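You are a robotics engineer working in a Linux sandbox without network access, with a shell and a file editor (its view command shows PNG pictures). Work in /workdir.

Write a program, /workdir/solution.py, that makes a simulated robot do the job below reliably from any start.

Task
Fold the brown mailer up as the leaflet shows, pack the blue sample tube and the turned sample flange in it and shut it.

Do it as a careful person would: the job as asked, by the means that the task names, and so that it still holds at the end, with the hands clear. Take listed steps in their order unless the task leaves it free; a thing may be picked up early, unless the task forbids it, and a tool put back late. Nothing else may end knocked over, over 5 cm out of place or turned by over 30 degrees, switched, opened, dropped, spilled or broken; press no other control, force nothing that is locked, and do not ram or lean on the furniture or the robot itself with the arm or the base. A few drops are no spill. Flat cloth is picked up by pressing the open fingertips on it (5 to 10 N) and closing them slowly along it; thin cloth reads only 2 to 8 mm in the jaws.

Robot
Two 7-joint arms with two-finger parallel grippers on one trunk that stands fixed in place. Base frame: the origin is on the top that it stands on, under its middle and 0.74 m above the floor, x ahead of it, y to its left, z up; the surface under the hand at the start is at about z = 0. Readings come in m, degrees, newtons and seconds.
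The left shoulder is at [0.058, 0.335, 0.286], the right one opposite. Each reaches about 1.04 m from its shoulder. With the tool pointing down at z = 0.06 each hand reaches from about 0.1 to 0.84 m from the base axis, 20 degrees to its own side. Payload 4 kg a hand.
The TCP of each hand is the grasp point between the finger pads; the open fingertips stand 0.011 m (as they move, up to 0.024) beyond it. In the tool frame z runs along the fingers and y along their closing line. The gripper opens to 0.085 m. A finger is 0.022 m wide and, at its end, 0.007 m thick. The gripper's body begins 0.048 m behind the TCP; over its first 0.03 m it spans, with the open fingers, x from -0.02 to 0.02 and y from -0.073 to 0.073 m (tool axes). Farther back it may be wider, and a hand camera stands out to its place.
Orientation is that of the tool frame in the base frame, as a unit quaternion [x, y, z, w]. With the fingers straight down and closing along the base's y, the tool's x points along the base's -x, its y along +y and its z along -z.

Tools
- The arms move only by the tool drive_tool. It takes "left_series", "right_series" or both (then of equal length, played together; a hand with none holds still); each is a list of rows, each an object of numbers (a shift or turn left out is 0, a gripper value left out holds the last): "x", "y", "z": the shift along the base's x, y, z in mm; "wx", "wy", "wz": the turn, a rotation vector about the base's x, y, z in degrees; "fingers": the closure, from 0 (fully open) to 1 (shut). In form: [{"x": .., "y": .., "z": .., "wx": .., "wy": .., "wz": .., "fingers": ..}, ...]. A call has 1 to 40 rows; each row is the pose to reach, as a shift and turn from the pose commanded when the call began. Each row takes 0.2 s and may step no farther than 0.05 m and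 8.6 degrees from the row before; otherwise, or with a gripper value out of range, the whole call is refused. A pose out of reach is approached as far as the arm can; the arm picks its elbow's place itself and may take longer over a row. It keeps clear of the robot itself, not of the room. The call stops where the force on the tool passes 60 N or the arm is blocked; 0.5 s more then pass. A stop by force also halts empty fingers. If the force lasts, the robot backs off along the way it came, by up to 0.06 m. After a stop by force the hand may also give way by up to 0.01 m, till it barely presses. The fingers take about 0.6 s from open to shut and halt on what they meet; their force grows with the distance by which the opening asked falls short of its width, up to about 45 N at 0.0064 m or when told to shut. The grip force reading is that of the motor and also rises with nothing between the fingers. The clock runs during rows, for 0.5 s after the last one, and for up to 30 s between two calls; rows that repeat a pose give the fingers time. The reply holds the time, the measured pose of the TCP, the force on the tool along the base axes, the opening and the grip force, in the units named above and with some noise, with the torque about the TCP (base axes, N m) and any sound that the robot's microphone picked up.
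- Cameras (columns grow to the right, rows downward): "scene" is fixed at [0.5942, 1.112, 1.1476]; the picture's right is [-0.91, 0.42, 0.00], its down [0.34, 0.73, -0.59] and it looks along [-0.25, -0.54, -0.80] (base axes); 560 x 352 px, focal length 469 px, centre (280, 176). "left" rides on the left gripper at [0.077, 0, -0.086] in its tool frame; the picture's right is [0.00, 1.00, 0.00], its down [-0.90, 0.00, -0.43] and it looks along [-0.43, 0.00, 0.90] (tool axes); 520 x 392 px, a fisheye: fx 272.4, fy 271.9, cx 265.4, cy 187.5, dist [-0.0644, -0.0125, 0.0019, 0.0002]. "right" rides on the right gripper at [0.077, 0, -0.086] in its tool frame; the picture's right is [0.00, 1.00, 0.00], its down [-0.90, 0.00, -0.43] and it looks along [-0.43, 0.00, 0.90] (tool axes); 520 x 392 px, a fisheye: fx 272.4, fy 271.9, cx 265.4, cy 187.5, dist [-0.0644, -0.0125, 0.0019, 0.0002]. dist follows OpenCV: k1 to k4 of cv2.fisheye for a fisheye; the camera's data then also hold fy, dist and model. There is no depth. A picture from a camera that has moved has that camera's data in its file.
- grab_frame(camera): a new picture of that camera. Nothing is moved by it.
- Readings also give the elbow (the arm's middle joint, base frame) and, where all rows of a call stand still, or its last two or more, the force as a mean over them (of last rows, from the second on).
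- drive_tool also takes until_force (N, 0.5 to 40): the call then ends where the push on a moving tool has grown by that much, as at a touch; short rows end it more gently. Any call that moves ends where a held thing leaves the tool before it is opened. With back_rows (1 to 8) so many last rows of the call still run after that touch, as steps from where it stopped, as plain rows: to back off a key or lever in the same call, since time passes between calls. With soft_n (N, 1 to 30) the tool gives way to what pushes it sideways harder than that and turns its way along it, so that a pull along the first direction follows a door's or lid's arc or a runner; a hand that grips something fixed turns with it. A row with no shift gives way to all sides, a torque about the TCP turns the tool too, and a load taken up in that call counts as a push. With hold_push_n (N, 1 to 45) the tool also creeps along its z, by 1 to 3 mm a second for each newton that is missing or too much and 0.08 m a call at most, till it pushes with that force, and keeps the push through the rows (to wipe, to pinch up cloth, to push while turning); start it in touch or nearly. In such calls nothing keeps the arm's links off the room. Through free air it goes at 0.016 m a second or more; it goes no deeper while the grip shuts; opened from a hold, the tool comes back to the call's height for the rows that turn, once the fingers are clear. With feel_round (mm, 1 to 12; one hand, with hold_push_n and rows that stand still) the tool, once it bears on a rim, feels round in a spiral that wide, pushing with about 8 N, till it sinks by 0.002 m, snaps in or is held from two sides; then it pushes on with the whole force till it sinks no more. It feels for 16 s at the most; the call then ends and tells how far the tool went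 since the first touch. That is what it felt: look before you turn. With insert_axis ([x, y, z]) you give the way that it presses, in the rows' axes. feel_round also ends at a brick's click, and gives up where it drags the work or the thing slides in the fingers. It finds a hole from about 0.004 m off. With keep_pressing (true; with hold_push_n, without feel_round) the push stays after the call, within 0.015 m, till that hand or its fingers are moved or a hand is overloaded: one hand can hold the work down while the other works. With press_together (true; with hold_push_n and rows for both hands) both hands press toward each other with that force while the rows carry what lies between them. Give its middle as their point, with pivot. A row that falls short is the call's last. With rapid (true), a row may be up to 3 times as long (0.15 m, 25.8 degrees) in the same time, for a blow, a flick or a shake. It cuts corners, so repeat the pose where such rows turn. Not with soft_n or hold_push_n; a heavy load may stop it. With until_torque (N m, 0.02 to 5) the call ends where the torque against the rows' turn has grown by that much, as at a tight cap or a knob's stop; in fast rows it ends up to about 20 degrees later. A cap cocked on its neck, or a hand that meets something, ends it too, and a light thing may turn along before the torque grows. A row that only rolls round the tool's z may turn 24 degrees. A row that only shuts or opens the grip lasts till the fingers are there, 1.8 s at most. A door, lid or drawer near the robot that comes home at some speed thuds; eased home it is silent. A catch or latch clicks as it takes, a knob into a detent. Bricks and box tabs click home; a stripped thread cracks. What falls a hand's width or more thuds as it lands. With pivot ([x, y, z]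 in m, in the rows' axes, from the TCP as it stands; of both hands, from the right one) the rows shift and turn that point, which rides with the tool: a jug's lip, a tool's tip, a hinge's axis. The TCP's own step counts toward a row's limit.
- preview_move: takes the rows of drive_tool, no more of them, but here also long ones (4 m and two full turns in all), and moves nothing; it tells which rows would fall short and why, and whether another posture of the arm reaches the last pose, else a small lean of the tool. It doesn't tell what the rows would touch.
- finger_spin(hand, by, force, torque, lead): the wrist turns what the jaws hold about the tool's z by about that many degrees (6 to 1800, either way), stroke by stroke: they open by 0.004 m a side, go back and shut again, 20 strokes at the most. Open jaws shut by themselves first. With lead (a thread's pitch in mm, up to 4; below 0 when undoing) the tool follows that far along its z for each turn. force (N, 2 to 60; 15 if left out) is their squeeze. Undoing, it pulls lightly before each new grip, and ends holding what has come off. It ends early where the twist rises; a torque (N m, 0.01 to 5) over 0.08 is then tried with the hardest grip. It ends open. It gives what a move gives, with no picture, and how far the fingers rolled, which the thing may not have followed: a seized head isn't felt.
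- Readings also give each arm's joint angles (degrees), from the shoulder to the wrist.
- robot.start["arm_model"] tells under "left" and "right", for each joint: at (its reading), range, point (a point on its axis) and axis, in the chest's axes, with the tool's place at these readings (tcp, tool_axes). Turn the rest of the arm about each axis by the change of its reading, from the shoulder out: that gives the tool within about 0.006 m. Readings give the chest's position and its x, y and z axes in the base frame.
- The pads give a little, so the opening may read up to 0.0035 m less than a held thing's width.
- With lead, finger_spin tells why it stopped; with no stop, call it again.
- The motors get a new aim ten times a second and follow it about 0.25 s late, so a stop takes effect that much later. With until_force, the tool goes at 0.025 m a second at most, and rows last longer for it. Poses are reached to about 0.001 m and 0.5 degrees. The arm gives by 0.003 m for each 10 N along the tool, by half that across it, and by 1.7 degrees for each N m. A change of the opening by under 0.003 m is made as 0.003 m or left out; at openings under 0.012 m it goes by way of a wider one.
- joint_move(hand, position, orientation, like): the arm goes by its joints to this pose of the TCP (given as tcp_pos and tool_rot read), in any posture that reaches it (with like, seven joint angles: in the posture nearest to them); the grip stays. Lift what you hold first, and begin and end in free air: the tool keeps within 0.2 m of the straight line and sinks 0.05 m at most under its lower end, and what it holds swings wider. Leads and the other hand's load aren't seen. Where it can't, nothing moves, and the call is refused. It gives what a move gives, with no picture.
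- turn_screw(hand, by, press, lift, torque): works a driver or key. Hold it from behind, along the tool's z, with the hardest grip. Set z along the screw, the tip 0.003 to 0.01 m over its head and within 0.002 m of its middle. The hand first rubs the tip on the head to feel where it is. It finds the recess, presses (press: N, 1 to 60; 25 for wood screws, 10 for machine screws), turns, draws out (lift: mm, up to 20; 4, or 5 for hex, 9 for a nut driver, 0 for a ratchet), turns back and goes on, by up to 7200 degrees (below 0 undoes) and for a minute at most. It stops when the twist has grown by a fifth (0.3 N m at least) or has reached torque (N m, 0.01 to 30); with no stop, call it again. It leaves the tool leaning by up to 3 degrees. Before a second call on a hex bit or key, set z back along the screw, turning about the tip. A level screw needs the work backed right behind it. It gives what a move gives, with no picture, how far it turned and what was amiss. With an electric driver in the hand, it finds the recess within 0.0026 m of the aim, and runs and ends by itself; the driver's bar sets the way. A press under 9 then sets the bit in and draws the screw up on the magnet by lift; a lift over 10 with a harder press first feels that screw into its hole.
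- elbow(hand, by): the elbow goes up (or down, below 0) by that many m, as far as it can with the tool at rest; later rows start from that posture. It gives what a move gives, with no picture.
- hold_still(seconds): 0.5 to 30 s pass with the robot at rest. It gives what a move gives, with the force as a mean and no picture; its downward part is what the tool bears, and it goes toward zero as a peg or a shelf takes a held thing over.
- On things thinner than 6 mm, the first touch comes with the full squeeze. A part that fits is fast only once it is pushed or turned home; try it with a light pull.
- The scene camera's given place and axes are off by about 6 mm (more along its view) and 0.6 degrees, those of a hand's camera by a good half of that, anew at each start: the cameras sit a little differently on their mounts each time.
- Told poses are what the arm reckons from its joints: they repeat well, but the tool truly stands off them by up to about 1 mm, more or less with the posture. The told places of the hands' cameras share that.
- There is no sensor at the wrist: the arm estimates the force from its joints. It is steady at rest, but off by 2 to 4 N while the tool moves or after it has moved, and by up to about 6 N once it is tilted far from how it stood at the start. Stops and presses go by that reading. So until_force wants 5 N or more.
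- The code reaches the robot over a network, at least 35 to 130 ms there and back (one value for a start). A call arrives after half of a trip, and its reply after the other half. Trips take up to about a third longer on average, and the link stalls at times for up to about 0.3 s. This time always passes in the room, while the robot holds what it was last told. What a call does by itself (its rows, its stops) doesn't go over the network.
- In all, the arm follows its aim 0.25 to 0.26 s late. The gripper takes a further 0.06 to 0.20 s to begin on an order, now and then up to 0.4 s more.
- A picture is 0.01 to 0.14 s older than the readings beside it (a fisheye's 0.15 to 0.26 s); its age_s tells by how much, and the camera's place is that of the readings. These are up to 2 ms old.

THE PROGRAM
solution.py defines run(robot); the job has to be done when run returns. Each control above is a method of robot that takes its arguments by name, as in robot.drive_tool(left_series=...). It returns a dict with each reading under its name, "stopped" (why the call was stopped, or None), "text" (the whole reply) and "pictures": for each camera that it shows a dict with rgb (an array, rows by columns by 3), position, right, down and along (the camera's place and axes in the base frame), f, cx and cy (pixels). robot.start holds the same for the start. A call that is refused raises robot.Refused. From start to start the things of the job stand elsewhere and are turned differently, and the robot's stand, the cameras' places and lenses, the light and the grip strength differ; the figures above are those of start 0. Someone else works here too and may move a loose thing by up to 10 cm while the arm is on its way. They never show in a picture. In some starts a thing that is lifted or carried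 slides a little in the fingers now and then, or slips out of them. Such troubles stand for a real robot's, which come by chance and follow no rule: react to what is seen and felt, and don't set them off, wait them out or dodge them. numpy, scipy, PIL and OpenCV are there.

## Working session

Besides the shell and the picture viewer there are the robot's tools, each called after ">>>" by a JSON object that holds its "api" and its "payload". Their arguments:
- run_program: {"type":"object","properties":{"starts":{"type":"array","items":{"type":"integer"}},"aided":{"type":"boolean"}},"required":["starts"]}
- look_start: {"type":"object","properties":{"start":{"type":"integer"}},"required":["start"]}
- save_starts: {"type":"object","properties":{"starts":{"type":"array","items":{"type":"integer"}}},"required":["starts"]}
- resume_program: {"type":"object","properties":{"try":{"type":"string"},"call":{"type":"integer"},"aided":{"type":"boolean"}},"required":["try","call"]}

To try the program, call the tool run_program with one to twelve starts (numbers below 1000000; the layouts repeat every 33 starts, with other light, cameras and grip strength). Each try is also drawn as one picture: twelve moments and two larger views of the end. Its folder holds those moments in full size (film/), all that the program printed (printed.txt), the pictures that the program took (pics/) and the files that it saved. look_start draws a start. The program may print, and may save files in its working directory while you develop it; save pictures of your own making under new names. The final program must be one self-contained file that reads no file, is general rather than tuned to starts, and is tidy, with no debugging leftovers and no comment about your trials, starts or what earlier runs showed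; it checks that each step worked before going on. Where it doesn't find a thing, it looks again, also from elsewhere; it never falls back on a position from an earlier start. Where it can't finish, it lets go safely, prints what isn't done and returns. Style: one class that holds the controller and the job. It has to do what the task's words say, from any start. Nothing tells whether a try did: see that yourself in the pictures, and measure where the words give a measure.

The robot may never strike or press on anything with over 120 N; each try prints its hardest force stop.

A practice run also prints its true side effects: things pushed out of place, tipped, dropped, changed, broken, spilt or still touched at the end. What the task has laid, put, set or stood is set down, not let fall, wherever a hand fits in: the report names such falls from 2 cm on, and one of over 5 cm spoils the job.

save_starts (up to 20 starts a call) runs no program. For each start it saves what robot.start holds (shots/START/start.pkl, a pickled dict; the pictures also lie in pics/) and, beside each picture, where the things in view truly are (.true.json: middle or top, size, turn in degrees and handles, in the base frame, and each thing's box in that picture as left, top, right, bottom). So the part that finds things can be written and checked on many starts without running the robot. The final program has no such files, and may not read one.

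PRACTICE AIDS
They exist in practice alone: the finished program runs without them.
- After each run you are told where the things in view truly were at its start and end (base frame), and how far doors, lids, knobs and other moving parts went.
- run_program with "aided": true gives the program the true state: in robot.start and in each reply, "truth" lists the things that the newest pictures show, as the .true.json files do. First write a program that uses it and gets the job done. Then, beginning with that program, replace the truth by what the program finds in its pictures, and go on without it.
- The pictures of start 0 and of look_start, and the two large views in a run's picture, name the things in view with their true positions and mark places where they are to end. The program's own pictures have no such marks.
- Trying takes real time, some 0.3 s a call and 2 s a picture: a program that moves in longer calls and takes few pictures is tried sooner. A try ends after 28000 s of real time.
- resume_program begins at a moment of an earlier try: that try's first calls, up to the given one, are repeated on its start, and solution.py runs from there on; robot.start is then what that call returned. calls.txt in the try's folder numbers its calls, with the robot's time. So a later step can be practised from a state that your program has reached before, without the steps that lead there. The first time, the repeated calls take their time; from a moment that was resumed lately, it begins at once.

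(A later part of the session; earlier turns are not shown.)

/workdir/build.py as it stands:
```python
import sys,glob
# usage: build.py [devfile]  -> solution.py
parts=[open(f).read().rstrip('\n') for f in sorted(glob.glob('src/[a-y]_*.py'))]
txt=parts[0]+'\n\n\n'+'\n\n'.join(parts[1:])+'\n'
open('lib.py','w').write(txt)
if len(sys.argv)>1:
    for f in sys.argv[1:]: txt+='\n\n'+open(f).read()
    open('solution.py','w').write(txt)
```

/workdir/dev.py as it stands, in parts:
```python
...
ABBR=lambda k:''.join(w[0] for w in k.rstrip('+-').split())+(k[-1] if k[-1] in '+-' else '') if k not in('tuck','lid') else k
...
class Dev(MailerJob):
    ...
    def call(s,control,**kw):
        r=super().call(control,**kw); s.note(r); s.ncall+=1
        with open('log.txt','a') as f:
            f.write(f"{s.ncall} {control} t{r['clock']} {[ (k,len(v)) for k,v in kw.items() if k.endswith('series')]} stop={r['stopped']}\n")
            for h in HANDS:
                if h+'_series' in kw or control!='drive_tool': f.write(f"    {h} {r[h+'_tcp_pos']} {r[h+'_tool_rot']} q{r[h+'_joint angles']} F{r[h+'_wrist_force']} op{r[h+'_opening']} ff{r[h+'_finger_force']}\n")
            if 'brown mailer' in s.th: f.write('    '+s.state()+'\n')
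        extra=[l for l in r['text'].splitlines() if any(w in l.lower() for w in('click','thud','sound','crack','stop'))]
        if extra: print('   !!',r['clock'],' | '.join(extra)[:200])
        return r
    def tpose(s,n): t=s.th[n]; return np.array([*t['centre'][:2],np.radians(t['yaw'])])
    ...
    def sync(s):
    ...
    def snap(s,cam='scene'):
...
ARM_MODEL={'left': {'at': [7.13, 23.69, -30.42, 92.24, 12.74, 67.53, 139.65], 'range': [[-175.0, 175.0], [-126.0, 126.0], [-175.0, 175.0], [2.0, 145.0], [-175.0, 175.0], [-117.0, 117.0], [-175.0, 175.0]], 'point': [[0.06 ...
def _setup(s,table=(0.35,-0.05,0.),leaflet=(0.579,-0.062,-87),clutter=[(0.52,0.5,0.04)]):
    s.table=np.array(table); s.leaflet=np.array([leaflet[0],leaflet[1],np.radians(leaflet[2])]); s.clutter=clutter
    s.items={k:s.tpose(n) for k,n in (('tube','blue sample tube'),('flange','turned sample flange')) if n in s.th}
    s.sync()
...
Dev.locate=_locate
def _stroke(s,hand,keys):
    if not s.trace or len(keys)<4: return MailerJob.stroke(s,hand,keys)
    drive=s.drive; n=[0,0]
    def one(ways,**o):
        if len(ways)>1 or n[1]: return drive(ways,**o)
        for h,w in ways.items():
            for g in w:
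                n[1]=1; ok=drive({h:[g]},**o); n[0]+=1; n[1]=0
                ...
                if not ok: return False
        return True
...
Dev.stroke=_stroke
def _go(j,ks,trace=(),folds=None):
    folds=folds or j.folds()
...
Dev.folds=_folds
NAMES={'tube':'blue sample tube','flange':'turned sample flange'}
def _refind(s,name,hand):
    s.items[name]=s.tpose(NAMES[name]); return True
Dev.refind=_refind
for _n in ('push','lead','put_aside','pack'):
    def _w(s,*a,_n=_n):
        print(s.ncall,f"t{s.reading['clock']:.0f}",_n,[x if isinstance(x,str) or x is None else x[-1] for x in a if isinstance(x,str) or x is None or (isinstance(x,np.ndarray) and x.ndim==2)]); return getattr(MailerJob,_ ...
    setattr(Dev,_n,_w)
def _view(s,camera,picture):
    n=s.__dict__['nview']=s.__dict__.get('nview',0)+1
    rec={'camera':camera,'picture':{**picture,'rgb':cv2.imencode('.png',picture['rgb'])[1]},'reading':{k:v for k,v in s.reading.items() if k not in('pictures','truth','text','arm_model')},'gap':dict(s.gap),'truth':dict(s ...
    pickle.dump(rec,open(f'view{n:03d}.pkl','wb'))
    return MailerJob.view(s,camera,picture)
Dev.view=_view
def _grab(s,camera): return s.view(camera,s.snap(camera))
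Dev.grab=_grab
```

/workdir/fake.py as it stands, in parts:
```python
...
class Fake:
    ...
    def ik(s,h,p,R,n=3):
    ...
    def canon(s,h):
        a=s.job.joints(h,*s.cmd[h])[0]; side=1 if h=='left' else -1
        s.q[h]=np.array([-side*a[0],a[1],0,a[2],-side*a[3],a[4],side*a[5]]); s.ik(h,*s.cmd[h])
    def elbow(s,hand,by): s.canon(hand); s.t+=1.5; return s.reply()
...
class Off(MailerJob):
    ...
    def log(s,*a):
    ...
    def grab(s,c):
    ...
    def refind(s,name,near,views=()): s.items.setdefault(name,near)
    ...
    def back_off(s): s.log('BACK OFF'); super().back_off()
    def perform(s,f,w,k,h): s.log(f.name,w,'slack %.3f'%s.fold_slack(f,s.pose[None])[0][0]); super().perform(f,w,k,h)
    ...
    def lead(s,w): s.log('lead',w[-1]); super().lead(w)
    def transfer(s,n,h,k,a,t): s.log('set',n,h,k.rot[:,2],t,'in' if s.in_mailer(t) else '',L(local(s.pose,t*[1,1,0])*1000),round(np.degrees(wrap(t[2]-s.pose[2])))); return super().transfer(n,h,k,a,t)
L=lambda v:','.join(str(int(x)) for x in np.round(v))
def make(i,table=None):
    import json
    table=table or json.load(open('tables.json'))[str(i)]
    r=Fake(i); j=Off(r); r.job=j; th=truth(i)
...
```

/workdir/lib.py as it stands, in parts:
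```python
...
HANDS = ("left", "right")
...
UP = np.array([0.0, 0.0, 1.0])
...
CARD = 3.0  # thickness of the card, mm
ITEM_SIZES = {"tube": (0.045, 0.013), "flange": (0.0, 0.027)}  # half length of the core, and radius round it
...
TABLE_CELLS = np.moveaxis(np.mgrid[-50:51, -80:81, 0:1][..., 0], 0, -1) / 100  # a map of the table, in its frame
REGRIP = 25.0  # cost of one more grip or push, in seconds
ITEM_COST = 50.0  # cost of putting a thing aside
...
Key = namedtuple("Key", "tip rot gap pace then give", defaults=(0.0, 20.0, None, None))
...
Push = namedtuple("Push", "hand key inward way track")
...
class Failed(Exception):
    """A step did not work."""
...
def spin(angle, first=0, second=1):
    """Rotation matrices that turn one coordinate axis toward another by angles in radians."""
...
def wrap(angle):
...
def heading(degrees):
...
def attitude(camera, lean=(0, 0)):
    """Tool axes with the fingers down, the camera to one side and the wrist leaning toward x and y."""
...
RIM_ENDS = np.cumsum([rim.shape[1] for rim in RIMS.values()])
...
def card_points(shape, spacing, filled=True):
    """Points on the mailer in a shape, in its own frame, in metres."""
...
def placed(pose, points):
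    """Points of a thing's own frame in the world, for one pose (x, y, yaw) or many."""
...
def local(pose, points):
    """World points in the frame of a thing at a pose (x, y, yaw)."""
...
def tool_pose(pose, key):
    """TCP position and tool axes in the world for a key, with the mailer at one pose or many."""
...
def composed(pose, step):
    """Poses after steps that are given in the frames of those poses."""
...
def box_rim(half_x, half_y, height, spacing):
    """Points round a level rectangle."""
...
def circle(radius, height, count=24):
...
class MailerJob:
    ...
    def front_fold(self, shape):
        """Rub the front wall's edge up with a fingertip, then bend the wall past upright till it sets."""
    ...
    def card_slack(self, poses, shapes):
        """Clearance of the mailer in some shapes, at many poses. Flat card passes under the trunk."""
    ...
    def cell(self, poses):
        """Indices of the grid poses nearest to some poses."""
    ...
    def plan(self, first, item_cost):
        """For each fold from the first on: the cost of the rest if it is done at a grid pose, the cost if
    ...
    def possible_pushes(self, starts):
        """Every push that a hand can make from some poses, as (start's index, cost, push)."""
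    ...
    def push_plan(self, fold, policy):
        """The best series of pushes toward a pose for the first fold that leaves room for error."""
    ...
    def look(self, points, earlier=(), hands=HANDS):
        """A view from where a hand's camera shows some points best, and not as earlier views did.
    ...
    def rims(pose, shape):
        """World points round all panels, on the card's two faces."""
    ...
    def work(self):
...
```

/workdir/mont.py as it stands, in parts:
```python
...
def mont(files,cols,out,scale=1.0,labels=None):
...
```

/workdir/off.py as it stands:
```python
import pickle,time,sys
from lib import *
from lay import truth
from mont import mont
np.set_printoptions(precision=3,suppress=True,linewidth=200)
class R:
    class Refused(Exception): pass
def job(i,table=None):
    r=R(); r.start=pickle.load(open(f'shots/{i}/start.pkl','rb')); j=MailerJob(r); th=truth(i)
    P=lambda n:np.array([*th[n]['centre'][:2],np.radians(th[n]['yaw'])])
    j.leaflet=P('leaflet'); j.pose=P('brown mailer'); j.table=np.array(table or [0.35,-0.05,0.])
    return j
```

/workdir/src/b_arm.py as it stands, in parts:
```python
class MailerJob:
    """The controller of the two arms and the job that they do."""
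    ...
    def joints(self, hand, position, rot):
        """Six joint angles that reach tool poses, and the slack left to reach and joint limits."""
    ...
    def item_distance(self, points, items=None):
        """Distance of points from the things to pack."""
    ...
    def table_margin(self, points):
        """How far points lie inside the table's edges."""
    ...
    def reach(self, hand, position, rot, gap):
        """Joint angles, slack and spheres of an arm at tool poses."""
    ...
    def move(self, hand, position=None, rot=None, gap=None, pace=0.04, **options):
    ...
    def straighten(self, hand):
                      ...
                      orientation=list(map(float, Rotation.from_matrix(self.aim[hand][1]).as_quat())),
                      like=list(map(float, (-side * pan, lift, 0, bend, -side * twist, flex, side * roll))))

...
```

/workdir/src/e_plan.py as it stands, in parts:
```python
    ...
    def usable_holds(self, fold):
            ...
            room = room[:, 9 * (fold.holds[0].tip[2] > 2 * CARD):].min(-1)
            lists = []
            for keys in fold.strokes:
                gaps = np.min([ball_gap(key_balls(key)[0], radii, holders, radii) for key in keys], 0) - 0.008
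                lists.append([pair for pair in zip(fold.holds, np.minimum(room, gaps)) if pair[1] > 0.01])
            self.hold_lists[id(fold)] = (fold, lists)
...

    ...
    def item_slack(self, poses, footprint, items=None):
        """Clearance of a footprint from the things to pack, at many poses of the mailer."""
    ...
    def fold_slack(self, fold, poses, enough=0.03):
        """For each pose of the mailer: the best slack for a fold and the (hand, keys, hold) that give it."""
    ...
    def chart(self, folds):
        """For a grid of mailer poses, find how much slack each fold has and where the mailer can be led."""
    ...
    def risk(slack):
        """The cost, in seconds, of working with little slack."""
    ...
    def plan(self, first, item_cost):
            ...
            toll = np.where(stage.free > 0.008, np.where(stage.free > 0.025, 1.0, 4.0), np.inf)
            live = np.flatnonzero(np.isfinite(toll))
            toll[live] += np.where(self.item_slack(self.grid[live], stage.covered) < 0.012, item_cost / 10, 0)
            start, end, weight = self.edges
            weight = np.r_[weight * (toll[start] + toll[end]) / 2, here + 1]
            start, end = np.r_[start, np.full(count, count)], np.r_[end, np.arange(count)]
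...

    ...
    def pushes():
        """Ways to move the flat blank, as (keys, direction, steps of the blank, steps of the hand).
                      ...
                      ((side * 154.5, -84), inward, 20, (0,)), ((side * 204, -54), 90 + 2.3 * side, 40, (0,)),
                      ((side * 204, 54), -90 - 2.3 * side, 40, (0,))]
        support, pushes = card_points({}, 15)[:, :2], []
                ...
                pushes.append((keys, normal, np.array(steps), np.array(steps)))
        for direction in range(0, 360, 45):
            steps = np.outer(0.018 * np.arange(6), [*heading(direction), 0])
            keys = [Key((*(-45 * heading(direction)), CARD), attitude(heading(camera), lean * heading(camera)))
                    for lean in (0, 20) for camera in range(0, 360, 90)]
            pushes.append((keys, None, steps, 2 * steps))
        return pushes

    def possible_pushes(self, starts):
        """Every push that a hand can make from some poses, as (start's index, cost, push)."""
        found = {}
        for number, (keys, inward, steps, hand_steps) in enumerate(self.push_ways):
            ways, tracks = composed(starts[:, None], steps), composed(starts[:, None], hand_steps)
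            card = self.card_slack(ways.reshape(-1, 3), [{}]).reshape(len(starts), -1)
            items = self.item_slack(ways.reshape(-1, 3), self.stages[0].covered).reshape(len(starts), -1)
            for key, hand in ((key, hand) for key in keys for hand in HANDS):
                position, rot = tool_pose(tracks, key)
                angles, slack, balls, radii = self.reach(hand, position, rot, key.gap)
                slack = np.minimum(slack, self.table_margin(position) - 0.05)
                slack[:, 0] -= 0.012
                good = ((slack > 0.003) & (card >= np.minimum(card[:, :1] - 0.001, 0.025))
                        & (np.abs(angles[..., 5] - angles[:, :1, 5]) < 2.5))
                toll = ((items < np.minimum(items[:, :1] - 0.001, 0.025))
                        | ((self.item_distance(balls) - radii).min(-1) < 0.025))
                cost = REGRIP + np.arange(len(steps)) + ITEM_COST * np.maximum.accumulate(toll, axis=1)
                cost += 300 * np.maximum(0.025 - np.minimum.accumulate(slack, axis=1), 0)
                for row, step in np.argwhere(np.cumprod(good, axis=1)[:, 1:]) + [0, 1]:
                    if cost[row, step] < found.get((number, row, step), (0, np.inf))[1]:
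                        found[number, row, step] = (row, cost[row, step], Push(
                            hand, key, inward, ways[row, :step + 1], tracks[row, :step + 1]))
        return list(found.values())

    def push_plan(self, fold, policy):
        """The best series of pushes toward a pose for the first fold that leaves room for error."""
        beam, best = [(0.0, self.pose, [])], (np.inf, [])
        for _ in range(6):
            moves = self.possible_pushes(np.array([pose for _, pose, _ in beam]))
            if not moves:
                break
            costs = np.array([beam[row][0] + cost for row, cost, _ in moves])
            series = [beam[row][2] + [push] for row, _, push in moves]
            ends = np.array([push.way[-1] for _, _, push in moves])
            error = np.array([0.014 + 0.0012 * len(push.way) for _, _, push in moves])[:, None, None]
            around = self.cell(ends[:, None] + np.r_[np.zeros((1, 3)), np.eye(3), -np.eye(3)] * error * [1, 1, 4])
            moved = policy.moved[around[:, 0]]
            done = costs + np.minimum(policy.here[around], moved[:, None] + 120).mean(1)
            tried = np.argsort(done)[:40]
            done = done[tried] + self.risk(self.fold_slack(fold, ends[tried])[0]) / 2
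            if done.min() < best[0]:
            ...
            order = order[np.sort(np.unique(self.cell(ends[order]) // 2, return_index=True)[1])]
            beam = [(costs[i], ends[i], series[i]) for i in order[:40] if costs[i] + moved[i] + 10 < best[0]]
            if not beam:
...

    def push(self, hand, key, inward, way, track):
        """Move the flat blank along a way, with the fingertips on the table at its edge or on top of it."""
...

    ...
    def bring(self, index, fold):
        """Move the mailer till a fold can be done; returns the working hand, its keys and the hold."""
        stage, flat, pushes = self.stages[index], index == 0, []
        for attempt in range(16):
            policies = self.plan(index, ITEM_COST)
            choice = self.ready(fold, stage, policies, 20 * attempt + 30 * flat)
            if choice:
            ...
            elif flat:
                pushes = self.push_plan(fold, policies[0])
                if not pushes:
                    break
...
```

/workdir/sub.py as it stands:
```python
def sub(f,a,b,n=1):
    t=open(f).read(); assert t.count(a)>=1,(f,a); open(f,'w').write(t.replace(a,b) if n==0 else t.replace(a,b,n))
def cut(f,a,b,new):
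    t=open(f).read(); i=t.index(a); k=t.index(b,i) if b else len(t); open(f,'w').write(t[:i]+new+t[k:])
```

```bash
cd /workdir && cat > /tmp/e.py <<'EOF'
from sub import *
f='src/e_plan.py'
sub(f,'''            start, end, weight = self.edges
''','''            toll *= 8 if stage is self.stages[0] else 1  # the flat blank has no handle and can only be pushed
            start, end, weight = self.edges
''')
sub(f,'''        for direction in range(0, 360, 45):
            steps = np.outer(0.018 * np.arange(6), [*heading(direction), 0])
            keys = [Key((*(-45 * heading(direction)), CARD), attitude(heading(camera), lean * heading(camera)))
                    for lean in (0, 20) for camera in range(0, 360, 90)]
            pushes.append((keys, None, steps, 2 * steps))
''','''        for middle, length in (((0, 0), 6), ((0, 190), 6), ((150, 0), 4), ((-150, 0), 4)):
            for direction in range(0, 360, 45):
                steps = np.outer(0.018 * np.arange(length), [*heading(direction), 0])
                keys = [Key((*(middle - 500 * steps[-1, :2]), CARD), attitude(heading(camera), lean * heading(camera)))
                        for lean in (0, 20) for camera in range(0, 360, 90)]
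                pushes.append((keys, None, steps, 2 * steps))
''')
sub(f,'''            lists = []
''','''            lists = []
''')
sub(f,'''lists.append([pair for pair in zip(fold.holds, np.minimum(room, gaps)) if pair[1] > 0.01])''','''lists.append([(hold, clear + 0.01) for hold, clear in zip(fold.holds, np.minimum(room, gaps)) if clear > 0.01])''')
EOF
python /tmp/e.py; python build.py; cat > t11.py <<'EOF'
from fake import *
import resource
for i in map(int,sys.argv[1:]):
    j=make(i); j.verbose=False; log=[]; j.log=lambda *a:log.append(a[0] if a[0]!='set' else a[1]); f=j.front_fold(j.shape); j.chart([f]); t0=time.process_time()
    try: c=j.bring(0,f); out='ok %.3f'%j.fold_slack(f,j.pose[None])[0][0]
    except Failed as e: out='FAILED'
    print(i,out,log,'t%.0f cpu%.0f'%(j.robot.t,time.process_time()-t0),resource.getrusage(0).ru_maxrss//1000,j.robot.warn[:1],flush=True)
EOF
export OMP_NUM_THREADS=1; (timeout 560 python t11.py $(seq 0 2 32) > /tmp/a.txt 2>&1 & timeout 560 python t11.py $(seq 1 2 32) > /tmp/b.txt 2>&1; wait); cat /tmp/a.txt /tmp/b.txt
```

```text
0 ok 0.024 ['rub', 'push', 'push', 'push'] t57 cpu8 199 []
2 ok 0.013 ['flange', 'push'] t54 cpu7 228 []
4 ok 0.015 ['rub'] t13 cpu1 234 []
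6 ok 0.030 ['push', 'push', 'push'] t51 cpu6 244 []
8 ok 0.027 ['tube', 'push', 'push'] t64 cpu7 244 []
10 ok 0.024 ['tube', 'rub'] t52 cpu3 244 []
12 ok 0.028 ['push', 'push'] t29 cpu2 244 []
14 ok 0.020 ['rub'] t19 cpu1 244 []
16 ok 0.012 [] t3 cpu0 248 []
18 ok 0.022 ['push', 'rub'] t30 cpu3 248 []
20 ok 0.011 ['flange', 'rub', 'push'] t70 cpu10 258 [(7, 'left', 4, 780)]
22 ok 0.013 ['push'] t19 cpu4 258 []
24 ok 0.020 ['push', 'push', 'rub', 'rub'] t46 cpu15 258 []
26 ok 0.028 ['push', 'push', 'rub'] t61 cpu9 258 []
28 ok 0.019 ['rub', 'tube', 'rub'] t51 cpu8 258 []
30 ok 0.026 ['push', 'tube', 'push', 'rub', 'push'] t89 cpu18 258 []
32 ok 0.021 ['rub', 'push', 'push', 'rub'] t67 cpu14 268 []
1 FAILED [] t0 cpu6 210 []
3 ok 0.008 [] t0 cpu0 215 []
5 ok 0.024 ['tube', 'rub', 'rub'] t49 cpu7 225 []
7 ok 0.024 ['tube', 'push', 'push', 'rub', 'push'] t79 cpu15 234 []
9 ok 0.019 ['rub', 'rub'] t22 cpu3 234 []
11 FAILED [] t0 cpu6 241 []
13 FAILED [] t0 cpu6 241 []
15 ok 0.016 ['rub', 'push', 'rub', 'rub', 'push', 'tube', 'rub', 'rub'] t100 cpu49 250 []
17 ok 0.005 ['push', 'rub', 'push'] t46 cpu14 250 []
19 ok 0.023 ['tube', 'rub', 'rub', 'push'] t58 cpu15 250 []
21 ok 0.024 ['push', 'rub', 'push', 'rub', 'push'] t78 cpu23 250 []
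23 FAILED [] t0 cpu10 250 []
25 ok 0.020 [] t2 cpu0 258 []
27 ok 0.025 ['push', 'push', 'push', 'push', 'rub'] t69 cpu20 264 []
29 ok 0.005 [] t2 cpu0 264 []
31 ok 0.007 ['push'] t19 cpu2 264 []
```

```bash
cd /workdir && cat > draw.py <<'EOF'
from fake import *
def draw(j,poses=(),shape={},S=420):
    im=np.full((int(.9*S),int(1.5*S),3),40,np.uint8); Q=lambda p:tuple((np.array([.75,.45])*S-local(j.table,np.array([p[0],p[1],0]))[1::-1]*S).astype(int).tolist())
    poly=lambda P,c:cv2.polylines(im,[np.array([Q(p) for p in P])],True,c)
    poly(placed(j.table,box_rim(.4,.7,0,.05)),(255,255,255)); poly(placed(j.leaflet,box_rim(.21,.0965,0,.02)),(0,255,0))
    if hasattr(j,'stages'):
        for p in j.grid[j.stages[0].slack>0.01]: cv2.line(im,Q(p),Q(p[:2]+0.012*heading(np.degrees(p[2])+90)),(0,150,255))
    for p in (*j.shoulder.values(),(0,0)): cv2.circle(im,Q(p),int(.06*S),(255,255,255))
    for k,pose in enumerate([j.pose,*poses]):
        for r in np.split(j.rims(pose,shape)[0],RIM_ENDS[:-1]): poly(r,(120,170,220) if k==0 else (200,120,120))
    for n,p in j.items.items(): cv2.circle(im,Q(p),int(sum(ITEM_SIZES[n])*S),(255,0,0))
    return im
if __name__=='__main__':
    ims=[]
    for i in map(int,sys.argv[1:]):
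        j=make(i); f=j.front_fold(j.shape); j.chart([f]); P=j.plan(0,ITEM_COST); ims.append(draw(j)); M=j.possible_pushes(j.pose[None])
        print(i,len(M),j.card_slack(j.pose[None],[{}]),P[0].moved[j.cell(j.pose)],sorted(round(P[0].moved[j.cell(p.way[-1])]) for _,_,p in M)[:8])
    mont(ims,2,'v/m.png',1,sys.argv[1:])
EOF
python draw.py 1 11 13 23
```

```text
1 96 [0.048] 134.63865617568422 [99, 103, 103, 107, 113, 119, 119, 119]
11 30 [0.036] 159.0777954650905 [155, 155, 157, 157, 159, 159, 159, 159]
13 86 [0.077] 83.80830071861791 [80, 80, 80, 81, 81, 81, 81, 81]
23 66 [0.053] 207.34123972007575 [191, 191, 191, 195, 197, 197, 199, 199]
```

View /workdir/v/m.png

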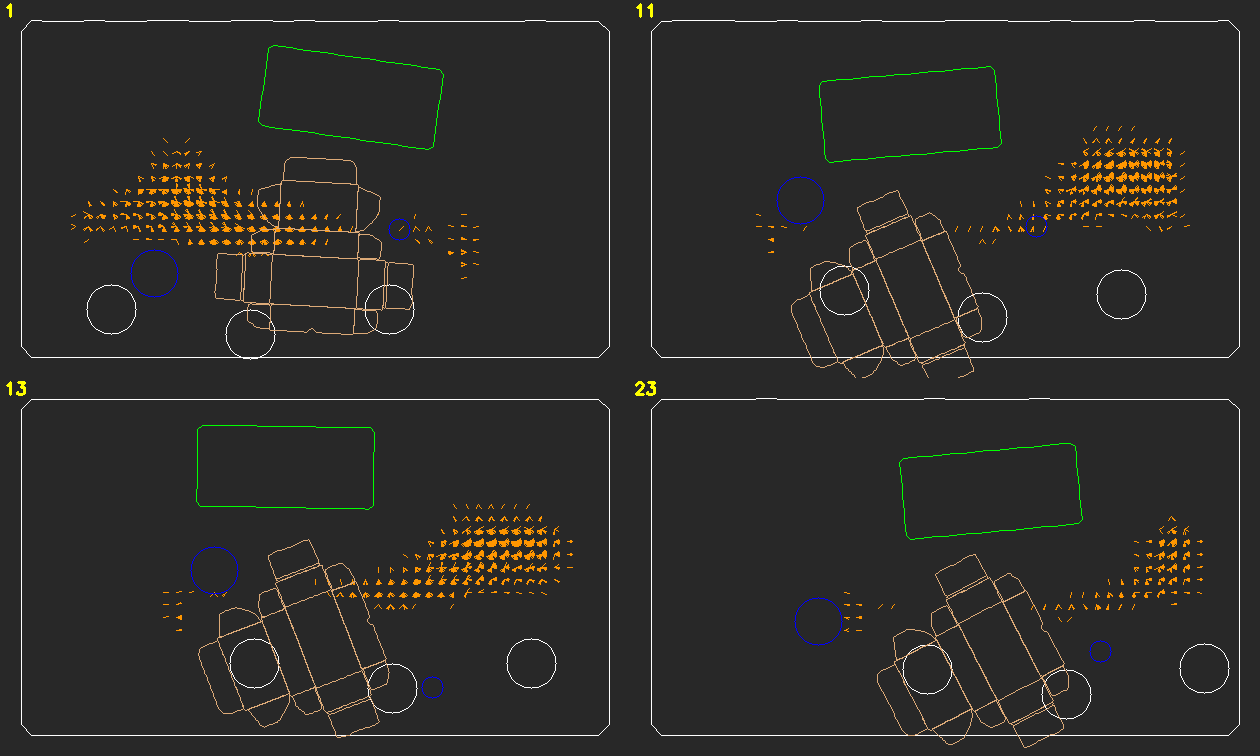

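```bash
cd /workdir && cat > /tmp/e.py <<'EOF'
from sub import *
f='src/e_plan.py'
sub(f,'''                      ((side * 204, 54), -90 - 2.3 * side, 40, (0,))]''','''                      ((side * 204, 54), -90 - 2.3 * side, 40, (0,)), ((side * 154.5, 84), inward, 20, (0,)),
                      ((side * 86.5, 258), inward, 8, (0,)), ((side * 122, 218.8), -90 - 19.6 * side, 22, (0,)),
                      ((side * 142, -110.2), 90 + 29.8 * side, 8, (0,))]''')
sub(f,'''        for _ in range(6):
            moves = self.possible''','''        for _ in range(12):
            moves = self.possible''')
sub(f,'order[:40] if costs','order[:24] if costs')
sub(f,'range(16)','range(28)')
sub(f,'20 * attempt + 30 * flat','(8 if flat else 20) * attempt + 30 * flat')
EOF
python /tmp/e.py; python build.py; export OMP_NUM_THREADS=1; (timeout 560 python t11.py 1 11 15 17 21 31 > /tmp/a.txt 2>&1 & timeout 560 python t11.py 13 23 7 20 24 30 > /tmp/b.txt 2>&1; wait); cat /tmp/a.txt /tmp/b.txt
```

```text
1 ok 0.024 ['rub', 'push', 'push', 'rub', 'rub', 'tube', 'rub', 'rub', 'rub'] t139 cpu82 210 []
11 FAILED [] t0 cpu10 226 []
15 ok 0.033 ['push', 'rub', 'rub', 'push', 'push', 'rub', 'push', 'rub', 'push', 'push', 'rub', 'push', 'rub', 'tube', 'push', 'push'] t213 cpu127 234 []
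17 ok 0.019 ['push', 'rub', 'push', 'rub'] t58 cpu10 234 []
21 ok 0.024 ['push', 'rub', 'push', 'rub', 'push'] t75 cpu15 236 []
31 ok 0.007 ['push'] t19 cpu2 246 []
13 FAILED [] t0 cpu16 205 []
23 FAILED [] t0 cpu18 221 []
7 ok 0.024 ['tube', 'push', 'push', 'rub', 'push'] t79 cpu15 234 []
20 ok 0.024 ['flange', 'push', 'push', 'rub'] t85 cpu11 237 [(7, 'left', 4, 780)]
24 ok 0.017 ['push', 'push', 'push', 'rub'] t56 cpu11 238 []
30 ok 0.021 ['push', 'push', 'push', 'tube', 'push'] t82 cpu11 238 []
```

```bash
cd /workdir && cat > t12.py <<'EOF'
from draw import *
ims=[]
for i in map(int,sys.argv[1:]):
    j=make(i); f=j.front_fold(j.shape); j.chart([f]); P=j.plan(0,ITEM_COST); pp=j.possible_pushes; seen=[]
    def w(st): seen.append(st); print(len(st),st[0],round(P[0].moved[j.cell(st)].min()),end=' | '); return pp(st)
    j.possible_pushes=w; j.push_plan(f,P[0]); print()
    im=draw(j,[seen[-1][0]]); Q=lambda p:tuple((np.array([.75,.45])*420-local(j.table,np.array([p[0],p[1],0]))[1::-1]*420).astype(int).tolist())
    for p in np.vstack(seen): cv2.line(im,Q(p),Q(p[:2]+0.012*heading(np.degrees(p[2])+90)),(255,255,255))
    ims.append(im)
    im=draw(j); g=placed(j.table,TABLE_CELLS[::2,::2].reshape(-1,3))
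    for h,c in (('left',(0,255,255)),('right',(255,0,255))):
        ok=np.any([j.reach(h,g+0.03*UP,np.broadcast_to(attitude(heading(a)),(len(g),3,3)),20)[1]>0.01 for a in (0,90,180,270)],0)
        for p in g[ok]: cv2.circle(im,tuple(np.add(Q(p),2*(h=='left'))),1,c)
    ims.append(im)
mont(ims,2,'v/m.png',1)
EOF
python t12.py 13 23
```

```text
1 [0.119 0.164 0.367] 84 | 24 [0.135 0.157 0.367] 80 | 24 [0.17  0.165 0.488] 72 | 24 [0.161 0.155 0.488] 72 | 24 [0.161 0.155 0.488] 68 | 24 [0.159 0.157 0.481] 66 | 24 [0.17  0.165 0.488] 66 | 24 [0.165 0.148 0.488] 66 | 24 [0.166 0.155 0.481] 66 | 24 [0.158 0.144 0.481] 66 | 24 [0.163 0.15  0.536] 66 | 24 [0.181 0.146 0.536] 66 | 
1 [0.105 0.158 0.471] 207 | 22 [0.059 0.251 0.824] 191 | 24 [0.082 0.276 0.706] 180 | 24 [0.12  0.275 0.706] 180 | 24 [0.086 0.293 0.824] 176 | 24 [0.086 0.293 0.824] 176 | 24 [0.143 0.277 0.824] 176 | 24 [0.111 0.288 0.708] 176 | 24 [0.092 0.317 0.825] 176 | 24 [0.111 0.284 0.825] 176 | 24 [0.123 0.297 0.825] 176 | 24 [0.11  0.311 0.856] 180 | 
```

View /workdir/v/m.png

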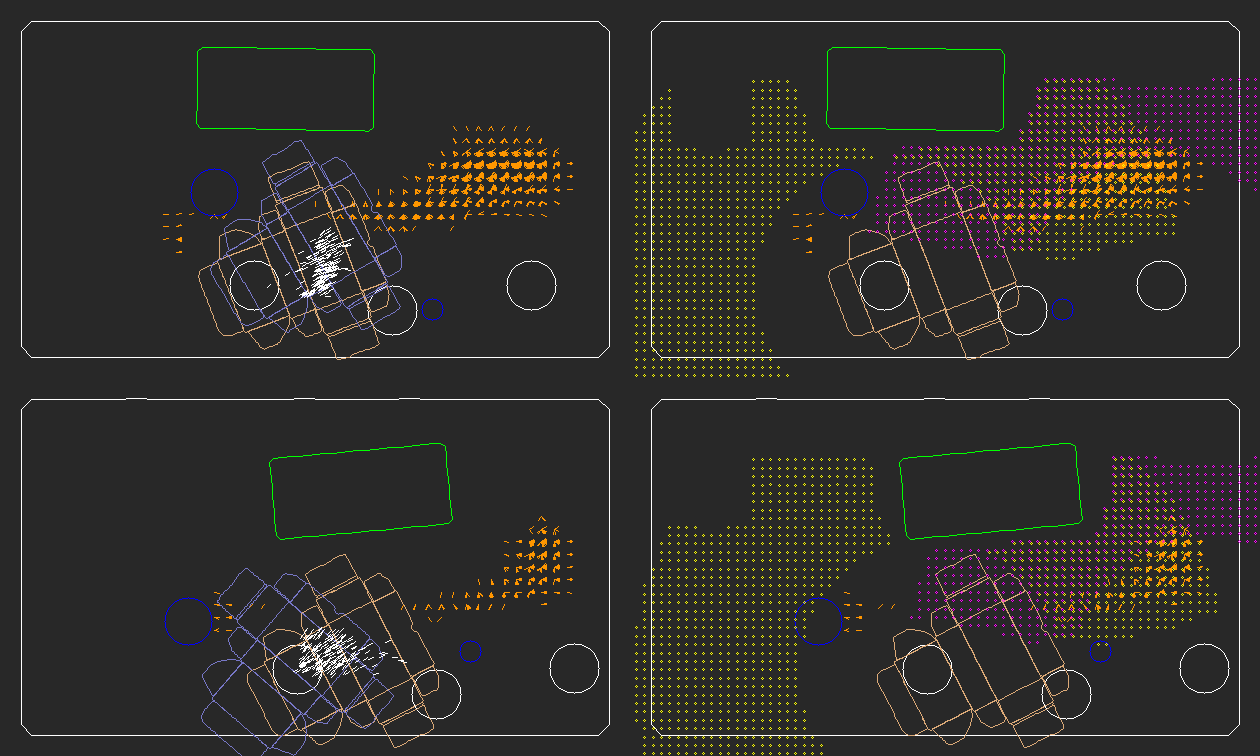

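```bash
cd /workdir && cat > /tmp/e.py <<'EOF'
from sub import *
f='src/e_plan.py'
sub(f,'''            toll *= 8 if stage is self.stages[0] else 1  # the flat blank has no handle and can only be pushed
''','')
sub(f,'''            live = np.flatnonzero(np.isfinite(toll))
''','''            toll += 15 * (stage is self.stages[0])  # the flat blank has no handle and can only be pushed
            live = np.flatnonzero(np.isfinite(toll))
''')
cut(f,'    def possible_pushes','    def push(self','''    def possible_pushes(self, starts):
        """Every push that a hand can make from some poses, as (start's index, cost, whether a thing to
        pack is in its way, push)."""
        found = {}
        for number, (keys, inward, steps, hand_steps) in enumerate(self.push_ways):
            ways, tracks = composed(starts[:, None], steps), composed(starts[:, None], hand_steps)
            card = self.card_slack(ways.reshape(-1, 3), [{}]).reshape(len(starts), -1)
            items = self.item_slack(ways.reshape(-1, 3), self.stages[0].covered).reshape(len(starts), -1)
            for key, hand in ((key, hand) for key in keys for hand in HANDS):
                position, rot = tool_pose(tracks, key)
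                if self.joints(hand, position[:, 0], rot[:, 0])[1].max() < 0.015:
                    continue
                angles, slack, balls, radii = self.reach(hand, position, rot, key.gap)
                slack = np.minimum(slack, self.table_margin(position) - 0.04)
                slack[:, 0] -= 0.012
                good = ((slack > 0.003) & (card >= np.minimum(card[:, :1] - 0.001, 0.025))
                        & (np.abs(angles[..., 5] - angles[:, :1, 5]) < 2.5))
                blocked = np.maximum.accumulate((items < np.minimum(items[:, :1] - 0.001, 0.025))
                                                | ((self.item_distance(balls) - radii).min(-1) < 0.025), axis=1)
                cost = REGRIP + np.arange(len(steps)) + 300 * np.maximum(0.025 - np.minimum.accumulate(slack, axis=1), 0)
                for row, step in np.argwhere(np.cumprod(good, axis=1)[:, 1:]) + [0, 1]:
                    if cost[row, step] < found.get((number, row, step), (0, np.inf))[1]:
                        found[number, row, step] = (row, cost[row, step], blocked[row, step], Push(
                            hand, key, inward, ways[row, :step + 1], tracks[row, :step + 1]))
        return list(found.values())

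    def push_plan(self, fold, policy):
        """A good series of pushes toward a pose for the first fold that leaves room for error."""
        waiting, seen, best = [(0.0, 0.0, False, self.pose, [])], set(), (np.inf, [])
        for rounds in range(30):
            beam = []
            waiting.sort(key=lambda state: -state[0])
            while waiting and len(beam) < 24:
                state = waiting.pop()
                place = tuple(np.round(state[3] / [0.025, 0.025, 0.15]))
                if place not in seen and state[0] + 10 < best[0]:
                    seen.add(place)
                    beam.append(state)
            if not beam or (best[1] and rounds > len(best[1]) + 1):
                break
            moves = self.possible_pushes(np.array([state[3] for state in beam]))
            states = [(beam[row][1] + cost + ITEM_COST * (blocked and not beam[row][2]), blocked or beam[row][2],
                       push.way[-1], beam[row][4] + [push]) for row, cost, blocked, push in moves]
            if not states:
                continue
            costs, ends = np.array([state[0] for state in states]), np.array([state[2] for state in states])
            error = np.array([0.014 + 0.0012 * len(move[3].way) for move in moves])[:, None, None]
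            around = self.cell(ends[:, None] + np.r_[np.zeros((1, 3)), np.eye(3), -np.eye(3)] * error * [1, 1, 4])
            moved = policy.moved[around[:, 0]]
            done = costs + np.minimum(policy.here[around], moved[:, None] + 120).mean(1)
            tried = np.argsort(done)[:40]
            done = done[tried] + self.risk(self.fold_slack(fold, ends[tried])[0]) / 2
            if done.min() < best[0]:
                best = (done.min(), states[tried[done.argmin()]][3])
            waiting += [(0.6 * state[0] + rest, *state) for state, rest in zip(states, moved) if np.isfinite(rest)]
        return best[1]

''')
sub(f,"if place not in seen and state[0] + 10 < best[0]:","if place not in seen and state[0] + 0.4 * state[1] + 10 < best[0]:")
sub(f,'''                pushes = self.push_plan(fold, policies[0])
''','''                pushes = self.push_plan(fold, policies[0])
''')
EOF
python /tmp/e.py; python build.py; export OMP_NUM_THREADS=1; (timeout 560 python t11.py 1 11 15 17 21 31 > /tmp/a.txt 2>&1 & timeout 560 python t11.py 13 23 7 20 24 30 > /tmp/b.txt 2>&1; wait); cat /tmp/a.txt /tmp/b.txt
```

```text
1 ok 0.020 ['rub', 'tube', 'rub', 'push', 'rub', 'push', 'push'] t112 cpu20 210 []
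11 ok 0.015 ['rub', 'rub', 'push', 'push', 'rub', 'rub', 'flange', 'rub', 'rub'] t144 cpu60 230 []
15 ok 0.028 ['tube', 'push', 'rub', 'rub'] t75 cpu12 240 []
17 ok 0.005 ['push', 'rub', 'push'] t46 cpu12 240 []
21 ok 0.011 ['push', 'push', 'rub', 'push', 'rub'] t70 cpu15 242 []
31 ok 0.007 ['push'] t19 cpu1 252 []
13 ok 0.010 ['tube', 'rub', 'push', 'push', 'rub', 'rub', 'rub'] t96 cpu27 205 [(60, 'right', 3, 191)]
23 ok 0.009 ['push', 'rub', 'rub', 'tube', 'rub', 'rub', 'rub', 'push'] t100 cpu32 229 []
7 ok 0.025 ['tube', 'push', 'rub', 'push'] t84 cpu11 232 []
20 ok 0.019 ['flange', 'push', 'push'] t65 cpu8 235 [(7, 'left', 4, 780)]
24 ok 0.015 ['push', 'push', 'rub'] t47 cpu12 235 []
30 ok 0.012 ['tube', 'rub', 'push'] t58 cpu7 240 []
```

```bash
cd /workdir && cat > t13.py <<'EOF'
from fake import *
i=int(sys.argv[1]); j=make(i); f=j.front_fold(j.shape); j.chart([f]); ik=j.robot.ik; H=[]
def w(h,p,R,n=3):
    ik(h,p,R,n); H.append((h,np.degrees(j.robot.q[h]).round(),np.degrees(j.joints(h,p,R)[0]).round(),p))
    if j.robot.warn:
        for x in H[-14:]: print(*x)
        sys.exit()
j.robot.ik=w; j.bring(0,f)
EOF
python t13.py 20; python t13.py 13
```

```text
t3 c11 set flange left [ 0.643 -0.    -0.766] [0.388 0.27  1.571]  -224,-294,0 -104
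left [ 33.  23.  -5.  96. -10.  61. 145.] [-37.  23.  97. -13.  61. 146.] [0.377 0.021 0.218]
left [ 35.  24.  -6.  98. -14.  59. 142.] [-40.  23.  98. -17.  59. 145.] [ 0.35  -0.011  0.211]
left [ 37.  24.  -8.  99. -18.  56. 139.] [-43.  24.  99. -22.  57. 143.] [ 0.321 -0.041  0.205]
left [ 39.  25. -10. 100. -22.  53. 136.] [-46.  25. 100. -27.  55. 141.] [ 0.289 -0.071  0.199]
left [ 41.  26. -11. 102. -26.  51. 133.] [-49.  26. 102. -32.  53. 138.] [ 0.256 -0.098  0.194]
left [ 43.  27. -13. 103. -30.  48. 130.] [-53.  26. 103. -37.  51. 136.] [ 0.223 -0.121  0.189]
left [ 46.  28. -15. 104. -34.  44. 127.] [-56.  27. 105. -43.  48. 134.] [ 0.187 -0.144  0.184]
left [ 48.  30. -17. 106. -39.  40. 123.] [-60.  28. 107. -49.  46. 131.] [ 0.148 -0.164  0.179]
left [ 51.  31. -19. 108. -44.  36. 120.] [-65.  29. 109. -56.  43. 129.] [ 0.107 -0.18   0.172]
left [ 55.  33. -21. 110. -50.  31. 116.] [-70.  31. 111. -63.  40. 126.] [ 0.065 -0.192  0.162]
left [ 58.  34. -24. 112. -57.  25. 112.] [-75.  32. 113. -71.  36. 122.] [ 0.022 -0.198  0.15 ]
left [ 55.  42. -30. 114. -64.  17. 122.] [-76.  37. 115. -82.  34. 134.] [ 0.016 -0.199  0.106]
left [ 54.  43. -31. 114. -65.  15. 124.] [-76.  38. 115. -84.  34. 136.] [ 0.016 -0.199  0.098]
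left [-454.  -89. -290.  925. -488.  181.  -21.] [-76.  38. 115. -84.  34. 136.] [ 0.016 -0.199  0.098]
t0 c14 set tube left [-0.208 -0.    -0.978] [0.29  0.605 0.   ]  318,350,0 -21
t20 c21 rub right [150.  27.   3.] [0.138 0.114 0.367]
t33 c27 push right [204. -65.   0.] [0.13  0.163 0.739]
t50 c33 push right [204. -65.   0.] [0.115 0.189 0.99 ]
right [70. 67.  1. 45. -1. 68. 76.] [ 70.  67.  45.   0.  68. -76.] [0.294 0.306 0.021]
right [71. 68.  1. 43. -1. 69. 77.] [ 71.  68.  43.   0.  69. -77.] [0.288 0.315 0.021]
right [71. 69.  1. 40. -1. 71. 78.] [ 71.  69.  40.   0.  71. -78.] [0.281 0.324 0.021]
right [70. 68.  0. 41. -0. 71. 79.] [ 70.  68.  41.   0.  70. -79.] [0.293 0.317 0.026]
right [70. 67.  0. 40. -0. 74. 79.] [ 70.  67.  40.   0.  74. -79.] [0.293 0.317 0.054]
right [70. 65.  0. 38. -0. 77. 79.] [ 70.  65.  38.   0.  77. -79.] [0.293 0.317 0.083]
right [66. 58. -4. 51. -5. 72. 80.] [ 68.  58.  51.   8.  72. -81.] [0.269 0.29  0.1  ]
right [ 62.  52.  -7.  62. -10.  66.  81.] [ 65.  52.  63.  16.  67. -84.] [0.245 0.261 0.12 ]
right [ 58.  46. -10.  74. -15.  60.  81.] [ 63.  45.  75.  24.  62. -86.] [0.222 0.231 0.14 ]
right [ 53.  39. -13.  86. -22.  54.  82.] [ 61.  38.  87.  31.  57. -89.] [0.2   0.198 0.158]
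right [ 48.  33. -16.  98. -28.  48.  83.] [ 59.  32.  98.  39.  53. -91.] [0.182 0.163 0.173]
right [ 43.  28. -19. 108. -36.  43.  85.] [ 56.  26. 109.  46.  48. -94.] [0.165 0.128 0.183]
right [ 42.  27. -19. 109. -36.  42.  85.] [ 56.  26. 109.  46.  48. -94.] [0.165 0.126 0.183]
right [ -13.   33. -366.  120. -365.    6.  103.] [ 56.  26. 109.  46.  48. -94.] [0.165 0.126 0.183]
```

```bash
cd /workdir && python - <<'EOF'
from off import *
j=job(30)
for h,p,q,Q in (('left',[0.3909, 0.8758, 0.3391],[0.003, 0.954, -0.001, 0.299],[-67.4, 37.3, 14.7, 58.2, -43.6, 80.6, -95.4]),('right',[0.1333, -0.1084, 0.357],[0.288, 0.909, -0.091, -0.286],[43.8, 4.6, 2.7, 102.9, -22.6, 99.5, 105.4])):
    print(np.degrees(j.joints(h,np.array(p),Rotation.from_quat(q).as_matrix())[0]),Q)
EOF
python - <<'EOF'
import os; os.chdir('/workdir')
from sub import *
sub('src/b_arm.py','-side * twist','side * twist'); sub('fake.py','-side*a[3]','side*a[3]')
cut('dev.py','def _setup','def _stroke','''def _setup(s,i,holding=None):
    s.table=np.array(TABLES[i%33]); s.clutter=np.maximum(np.linalg.norm(TABLE_CELLS-[0.19,0.56,0],axis=-1)-0.04,0)
    s.snap('scene'); s.items={k:s.tpose(n) for k,n in NAMES.items() if n in s.th}
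    s.sync(); s.shape.update(s.angles())
Dev.setup=_setup
TABLES='''+str([[round(x,3) for x in v] for v in __import__('json').load(open('tables.json')).values()])+'''
def _locate(s,creases=()):
    s.tag='locate %d '%s.ncall+','.join(creases); V=[]
    for _ in range(2): V+=s.look(placed(s.pose,card_points(s.shape,20,False)),V)
    s.grab('scene'); s.tag=None
    old=s.pose.copy(); s.sync(); s.shape={**s.shape,**s.angles()}; d=s.pose-old
    s.log('  at',L(np.r_[d[:2]@spin(old[2])[:2,:2]*1000,np.degrees(wrap(d[2]))]),s.changes())
Dev.locate=_locate
def _log(s,*a):
    with open('steps.txt','a') as f: print(s.ncall,f"t{s.reading['clock']:.0f}",*a,file=f)
Dev.log=_log
def _changes(s):
    a=s.angles(); old=s.__dict__.setdefault('told',{}); new={k:v for k,v in a.items() if abs(v-old.get(k,0))>=4}; old.update(new)
    return ' '.join(f"{ABBR(k)}={v:.0f}" for k,v in new.items())
Dev.changes=_changes
def _glance(s,hand):
    s.tag='glance'; s.grab(hand); s.tag=None
    d=s.tpose('brown mailer')-s.pose
    if np.linalg.norm(d[:2])>0.006: raise Failed('the mailer has moved '+L(d[:2]*1000))
Dev.glance=_glance
''')
cut('dev.py','def _go(','def _view','''NAMES={'tube':'blue sample tube','flange':'turned sample flange'}
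def _refind(s,name,near,views=()):
    s.tag='refind '+name; msg=''
    try:
        MailerJob.refind(s,name,near,views); d=s.items[name]-s.tpose(NAMES[name]); msg=L(np.r_[d[:2]*1000,np.degrees(wrap(2*d[2]))/2*(name=='tube')])
    except Failed: msg='LOST'
    s.tag=None; s.log('  refind',name,msg); s.items[name]=s.tpose(NAMES[name])
Dev.refind=_refind
def _push(s,h,k,i,w,t): s.log('push' if i is not None else 'rub',h,L(k.tip),len(w),w[-1]); return MailerJob.push(s,h,k,i,w,t)
def _lead(s,w): s.log('lead',w[-1]); return MailerJob.lead(s,w)
def _transfer(s,n,h,k,a,t): s.log('transfer',n,h,L(k.rot[:,2]*100),a,t); return MailerJob.transfer(s,n,h,k,a,t)
def _perform(s,f,w,k,h):
    s.log(f.name.upper(),w,s.pose,'slack %.3f'%s.fold_slack(f,s.pose[None])[0][0],'k',L(k[0].tip),'hold',L(h.tip),L(h.rot[:,0]*100),L(h.rot[:,2]*100)); return MailerJob.perform(s,f,w,k,h)
Dev.push,Dev.lead,Dev.transfer,Dev.perform=_push,_lead,_transfer,_perform
def _attempt(s,action,*a):
    try: action(*a); return True
    except Failed as e:
        s.log('TROUBLE',e,s.reading['stopped']); s.back_off(); return False
Dev.attempt=_attempt
''')
sub('dev.py',"if extra: print('   !!',r['clock'],' | '.join(extra)[:200])","if extra: s.log('   !!',' | '.join(extra)[:160])")
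open('x.py','w').write('''import os,resource,traceback
def run(robot):
    j=Dev(robot); j.tag='survey'; t0=time.time(); out='DONE'
    try: j.work()
    except Failed as e: out='FAILED '+str(e)
    except Exception: out=traceback.format_exc()[-600:]
    j.log(out,j.state()); print(out,'real %.0f cpu %.0f rss %d'%(time.time()-t0,time.process_time(),resource.getrusage(0).ru_maxrss//1000),os.uname()[1],os.cpu_count())
''')
EOF
cd /workdir; python build.py dev.py x.py; hostname; export OMP_NUM_THREADS=1; (timeout 560 python fake.py 0 13 23 9 > /tmp/a.txt 2>&1 & timeout 560 python fake.py 2 5 24 25  > /tmp/b.txt 2>&1; wait); grep -h -E 'RESULT|Trouble|NO VIEW|Error' /tmp/a.txt /tmp/b.txt; head -50 /tmp/a.txt
```

```text
[ 74.241  37.3    57.643 -34.357  77.194 -99.925] [-67.4, 37.3, 14.7, 58.2, -43.6, 80.6, -95.4]
[  41.506    4.737  102.717   22.596   99.426 -104.982] [43.8, 4.6, 2.7, 102.9, -22.6, 99.5, 105.4]
RESULT 0 OK t841 cpu42 rss 228 []
Trouble: no hand can take the flange to the mailer.
Trouble: no hand can take the flange to the mailer.
Trouble: no hand can take the flange to the mailer.
Trouble: no hand can take the flange to the mailer.
Trouble: no hand can take the flange to the mailer.
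Trouble: no hand can take the flange to the mailer.
RESULT 13 FAILED the flange cannot be put into the mailer t826 cpu128 rss 273 []
RESULT 23 OK t1000 cpu103 rss 275 []
RESULT 9 OK t813 cpu39 rss 282 []
RESULT 2 OK t830 cpu59 rss 247 []
RESULT 5 OK t861 cpu47 rss 256 [(299, 'right', 7, 4)]
RESULT 24 OK t826 cpu64 rss 267 []
Trouble: no hand can take the flange to the mailer.
Trouble: no hand can take the flange to the mailer.
Trouble: no hand can take the flange to the mailer.
Trouble: no hand can take the flange to the mailer.
Trouble: no hand can take the flange to the mailer.
Trouble: no hand can take the flange to the mailer.
RESULT 25 FAILED the flange cannot be put into the mailer t706 cpu78 rss 317 []
===== 0
t0 c21 rub left [ 32. 158.   3.] [ 0.314  0.468 -2.025]
t15 c24 push left [-98. 258.   0.] [ 0.282  0.436 -2.685]
t32 c25 push right [126. 229.   0.] [ 0.288  0.463 -2.79 ]
t46 c26 front wall left slack 0.026
t87 c27 lead [ 0.425  0.351 -5.76 ]
t114 c28 back wall left slack 0.021
t169 c29 front ear+ left slack 0.031
t204 c29 front ear- right slack 0.028
t251 c30 back ear+ left slack 0.026
t291 c31 lead [ 0.361  0.372 -8.378]
t332 c32 back ear- left slack 0.032
t367 c34 side wall- left slack 0.027
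t437 c35 inner wall- left slack 0.043
t478 c36 lead [  0.404   0.33  -10.821]
t500 c37 side wall+ left slack 0.034
t564 c38 inner wall+ left slack 0.029
t597 c38 wing+ left slack 0.031
t636 c39 lead [ 0.297  0.392 -9.25 ]
t654 c39 wing- left slack 0.029
t693 c40 lead [ 0.446  0.373 -8.552]
t706 c40 tuck flap left slack 0.034
t751 c41 set tube left [-0. -0. -1.] [ 0.428  0.351 -4.8  ] in 28,0,0 -145
t776 c42 set flange left [-0.423 -0.    -0.906] [  0.482   0.379 -10.123] in -28,24,0 -90
t807 c42 lid left slack 0.030
RESULT 0 OK t841 cpu42 rss 228 []
===== 13
t0 c76 set tube left [-0.208 -0.    -0.978] [0.29  0.605 0.   ]  318,350,0 -21
t18 c84 rub right [150.  27.   3.] [0.138 0.114 0.367]
t32 c93 push right [204. -65.   0.] [0.13  0.163 0.739]
t49 c100 push right [204. -65.   0.] [0.115 0.189 0.99 ]
t58 c103 rub right [ 0. 45.  3.] [0.197 0.144 0.977]
t71 c106 rub right [ 0. 45.  3.] [0.218 0.119 0.978]
t83 c108 rub right [ 0. 45.  3.] [0.224 0.108 0.965]
t92 c109 front wall left slack 0.010
t132 c110 lead [ 0.35  -0.115  3.142]
t154 c111 back wall right slack 0.021
t207 c112 lead [ 0.29  -0.205  1.745]
t233 c113 front ear+ left slack 0.031
t275 c114 front ear- right slack 0.034
t317 c115 lead [ 0.38  -0.205  1.745]
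t338 c115 back ear+ left slack 0.024
t384 c117 back ear- right slack 0.030
t424 c117 side wall- right slack 0.027
t487 c118 inner wall- right slack 0.027
t520 c119 side wall+ left slack 0.020
t585 c120 lead [ 0.35  -0.265  0.873]
t601 c120 inner wall+ left slack 0.030
t645 c121 wing+ left slack 0.041
t689 c121 lead [ 0.41  -0.235 -0.524]bash: hostname: command not found
```

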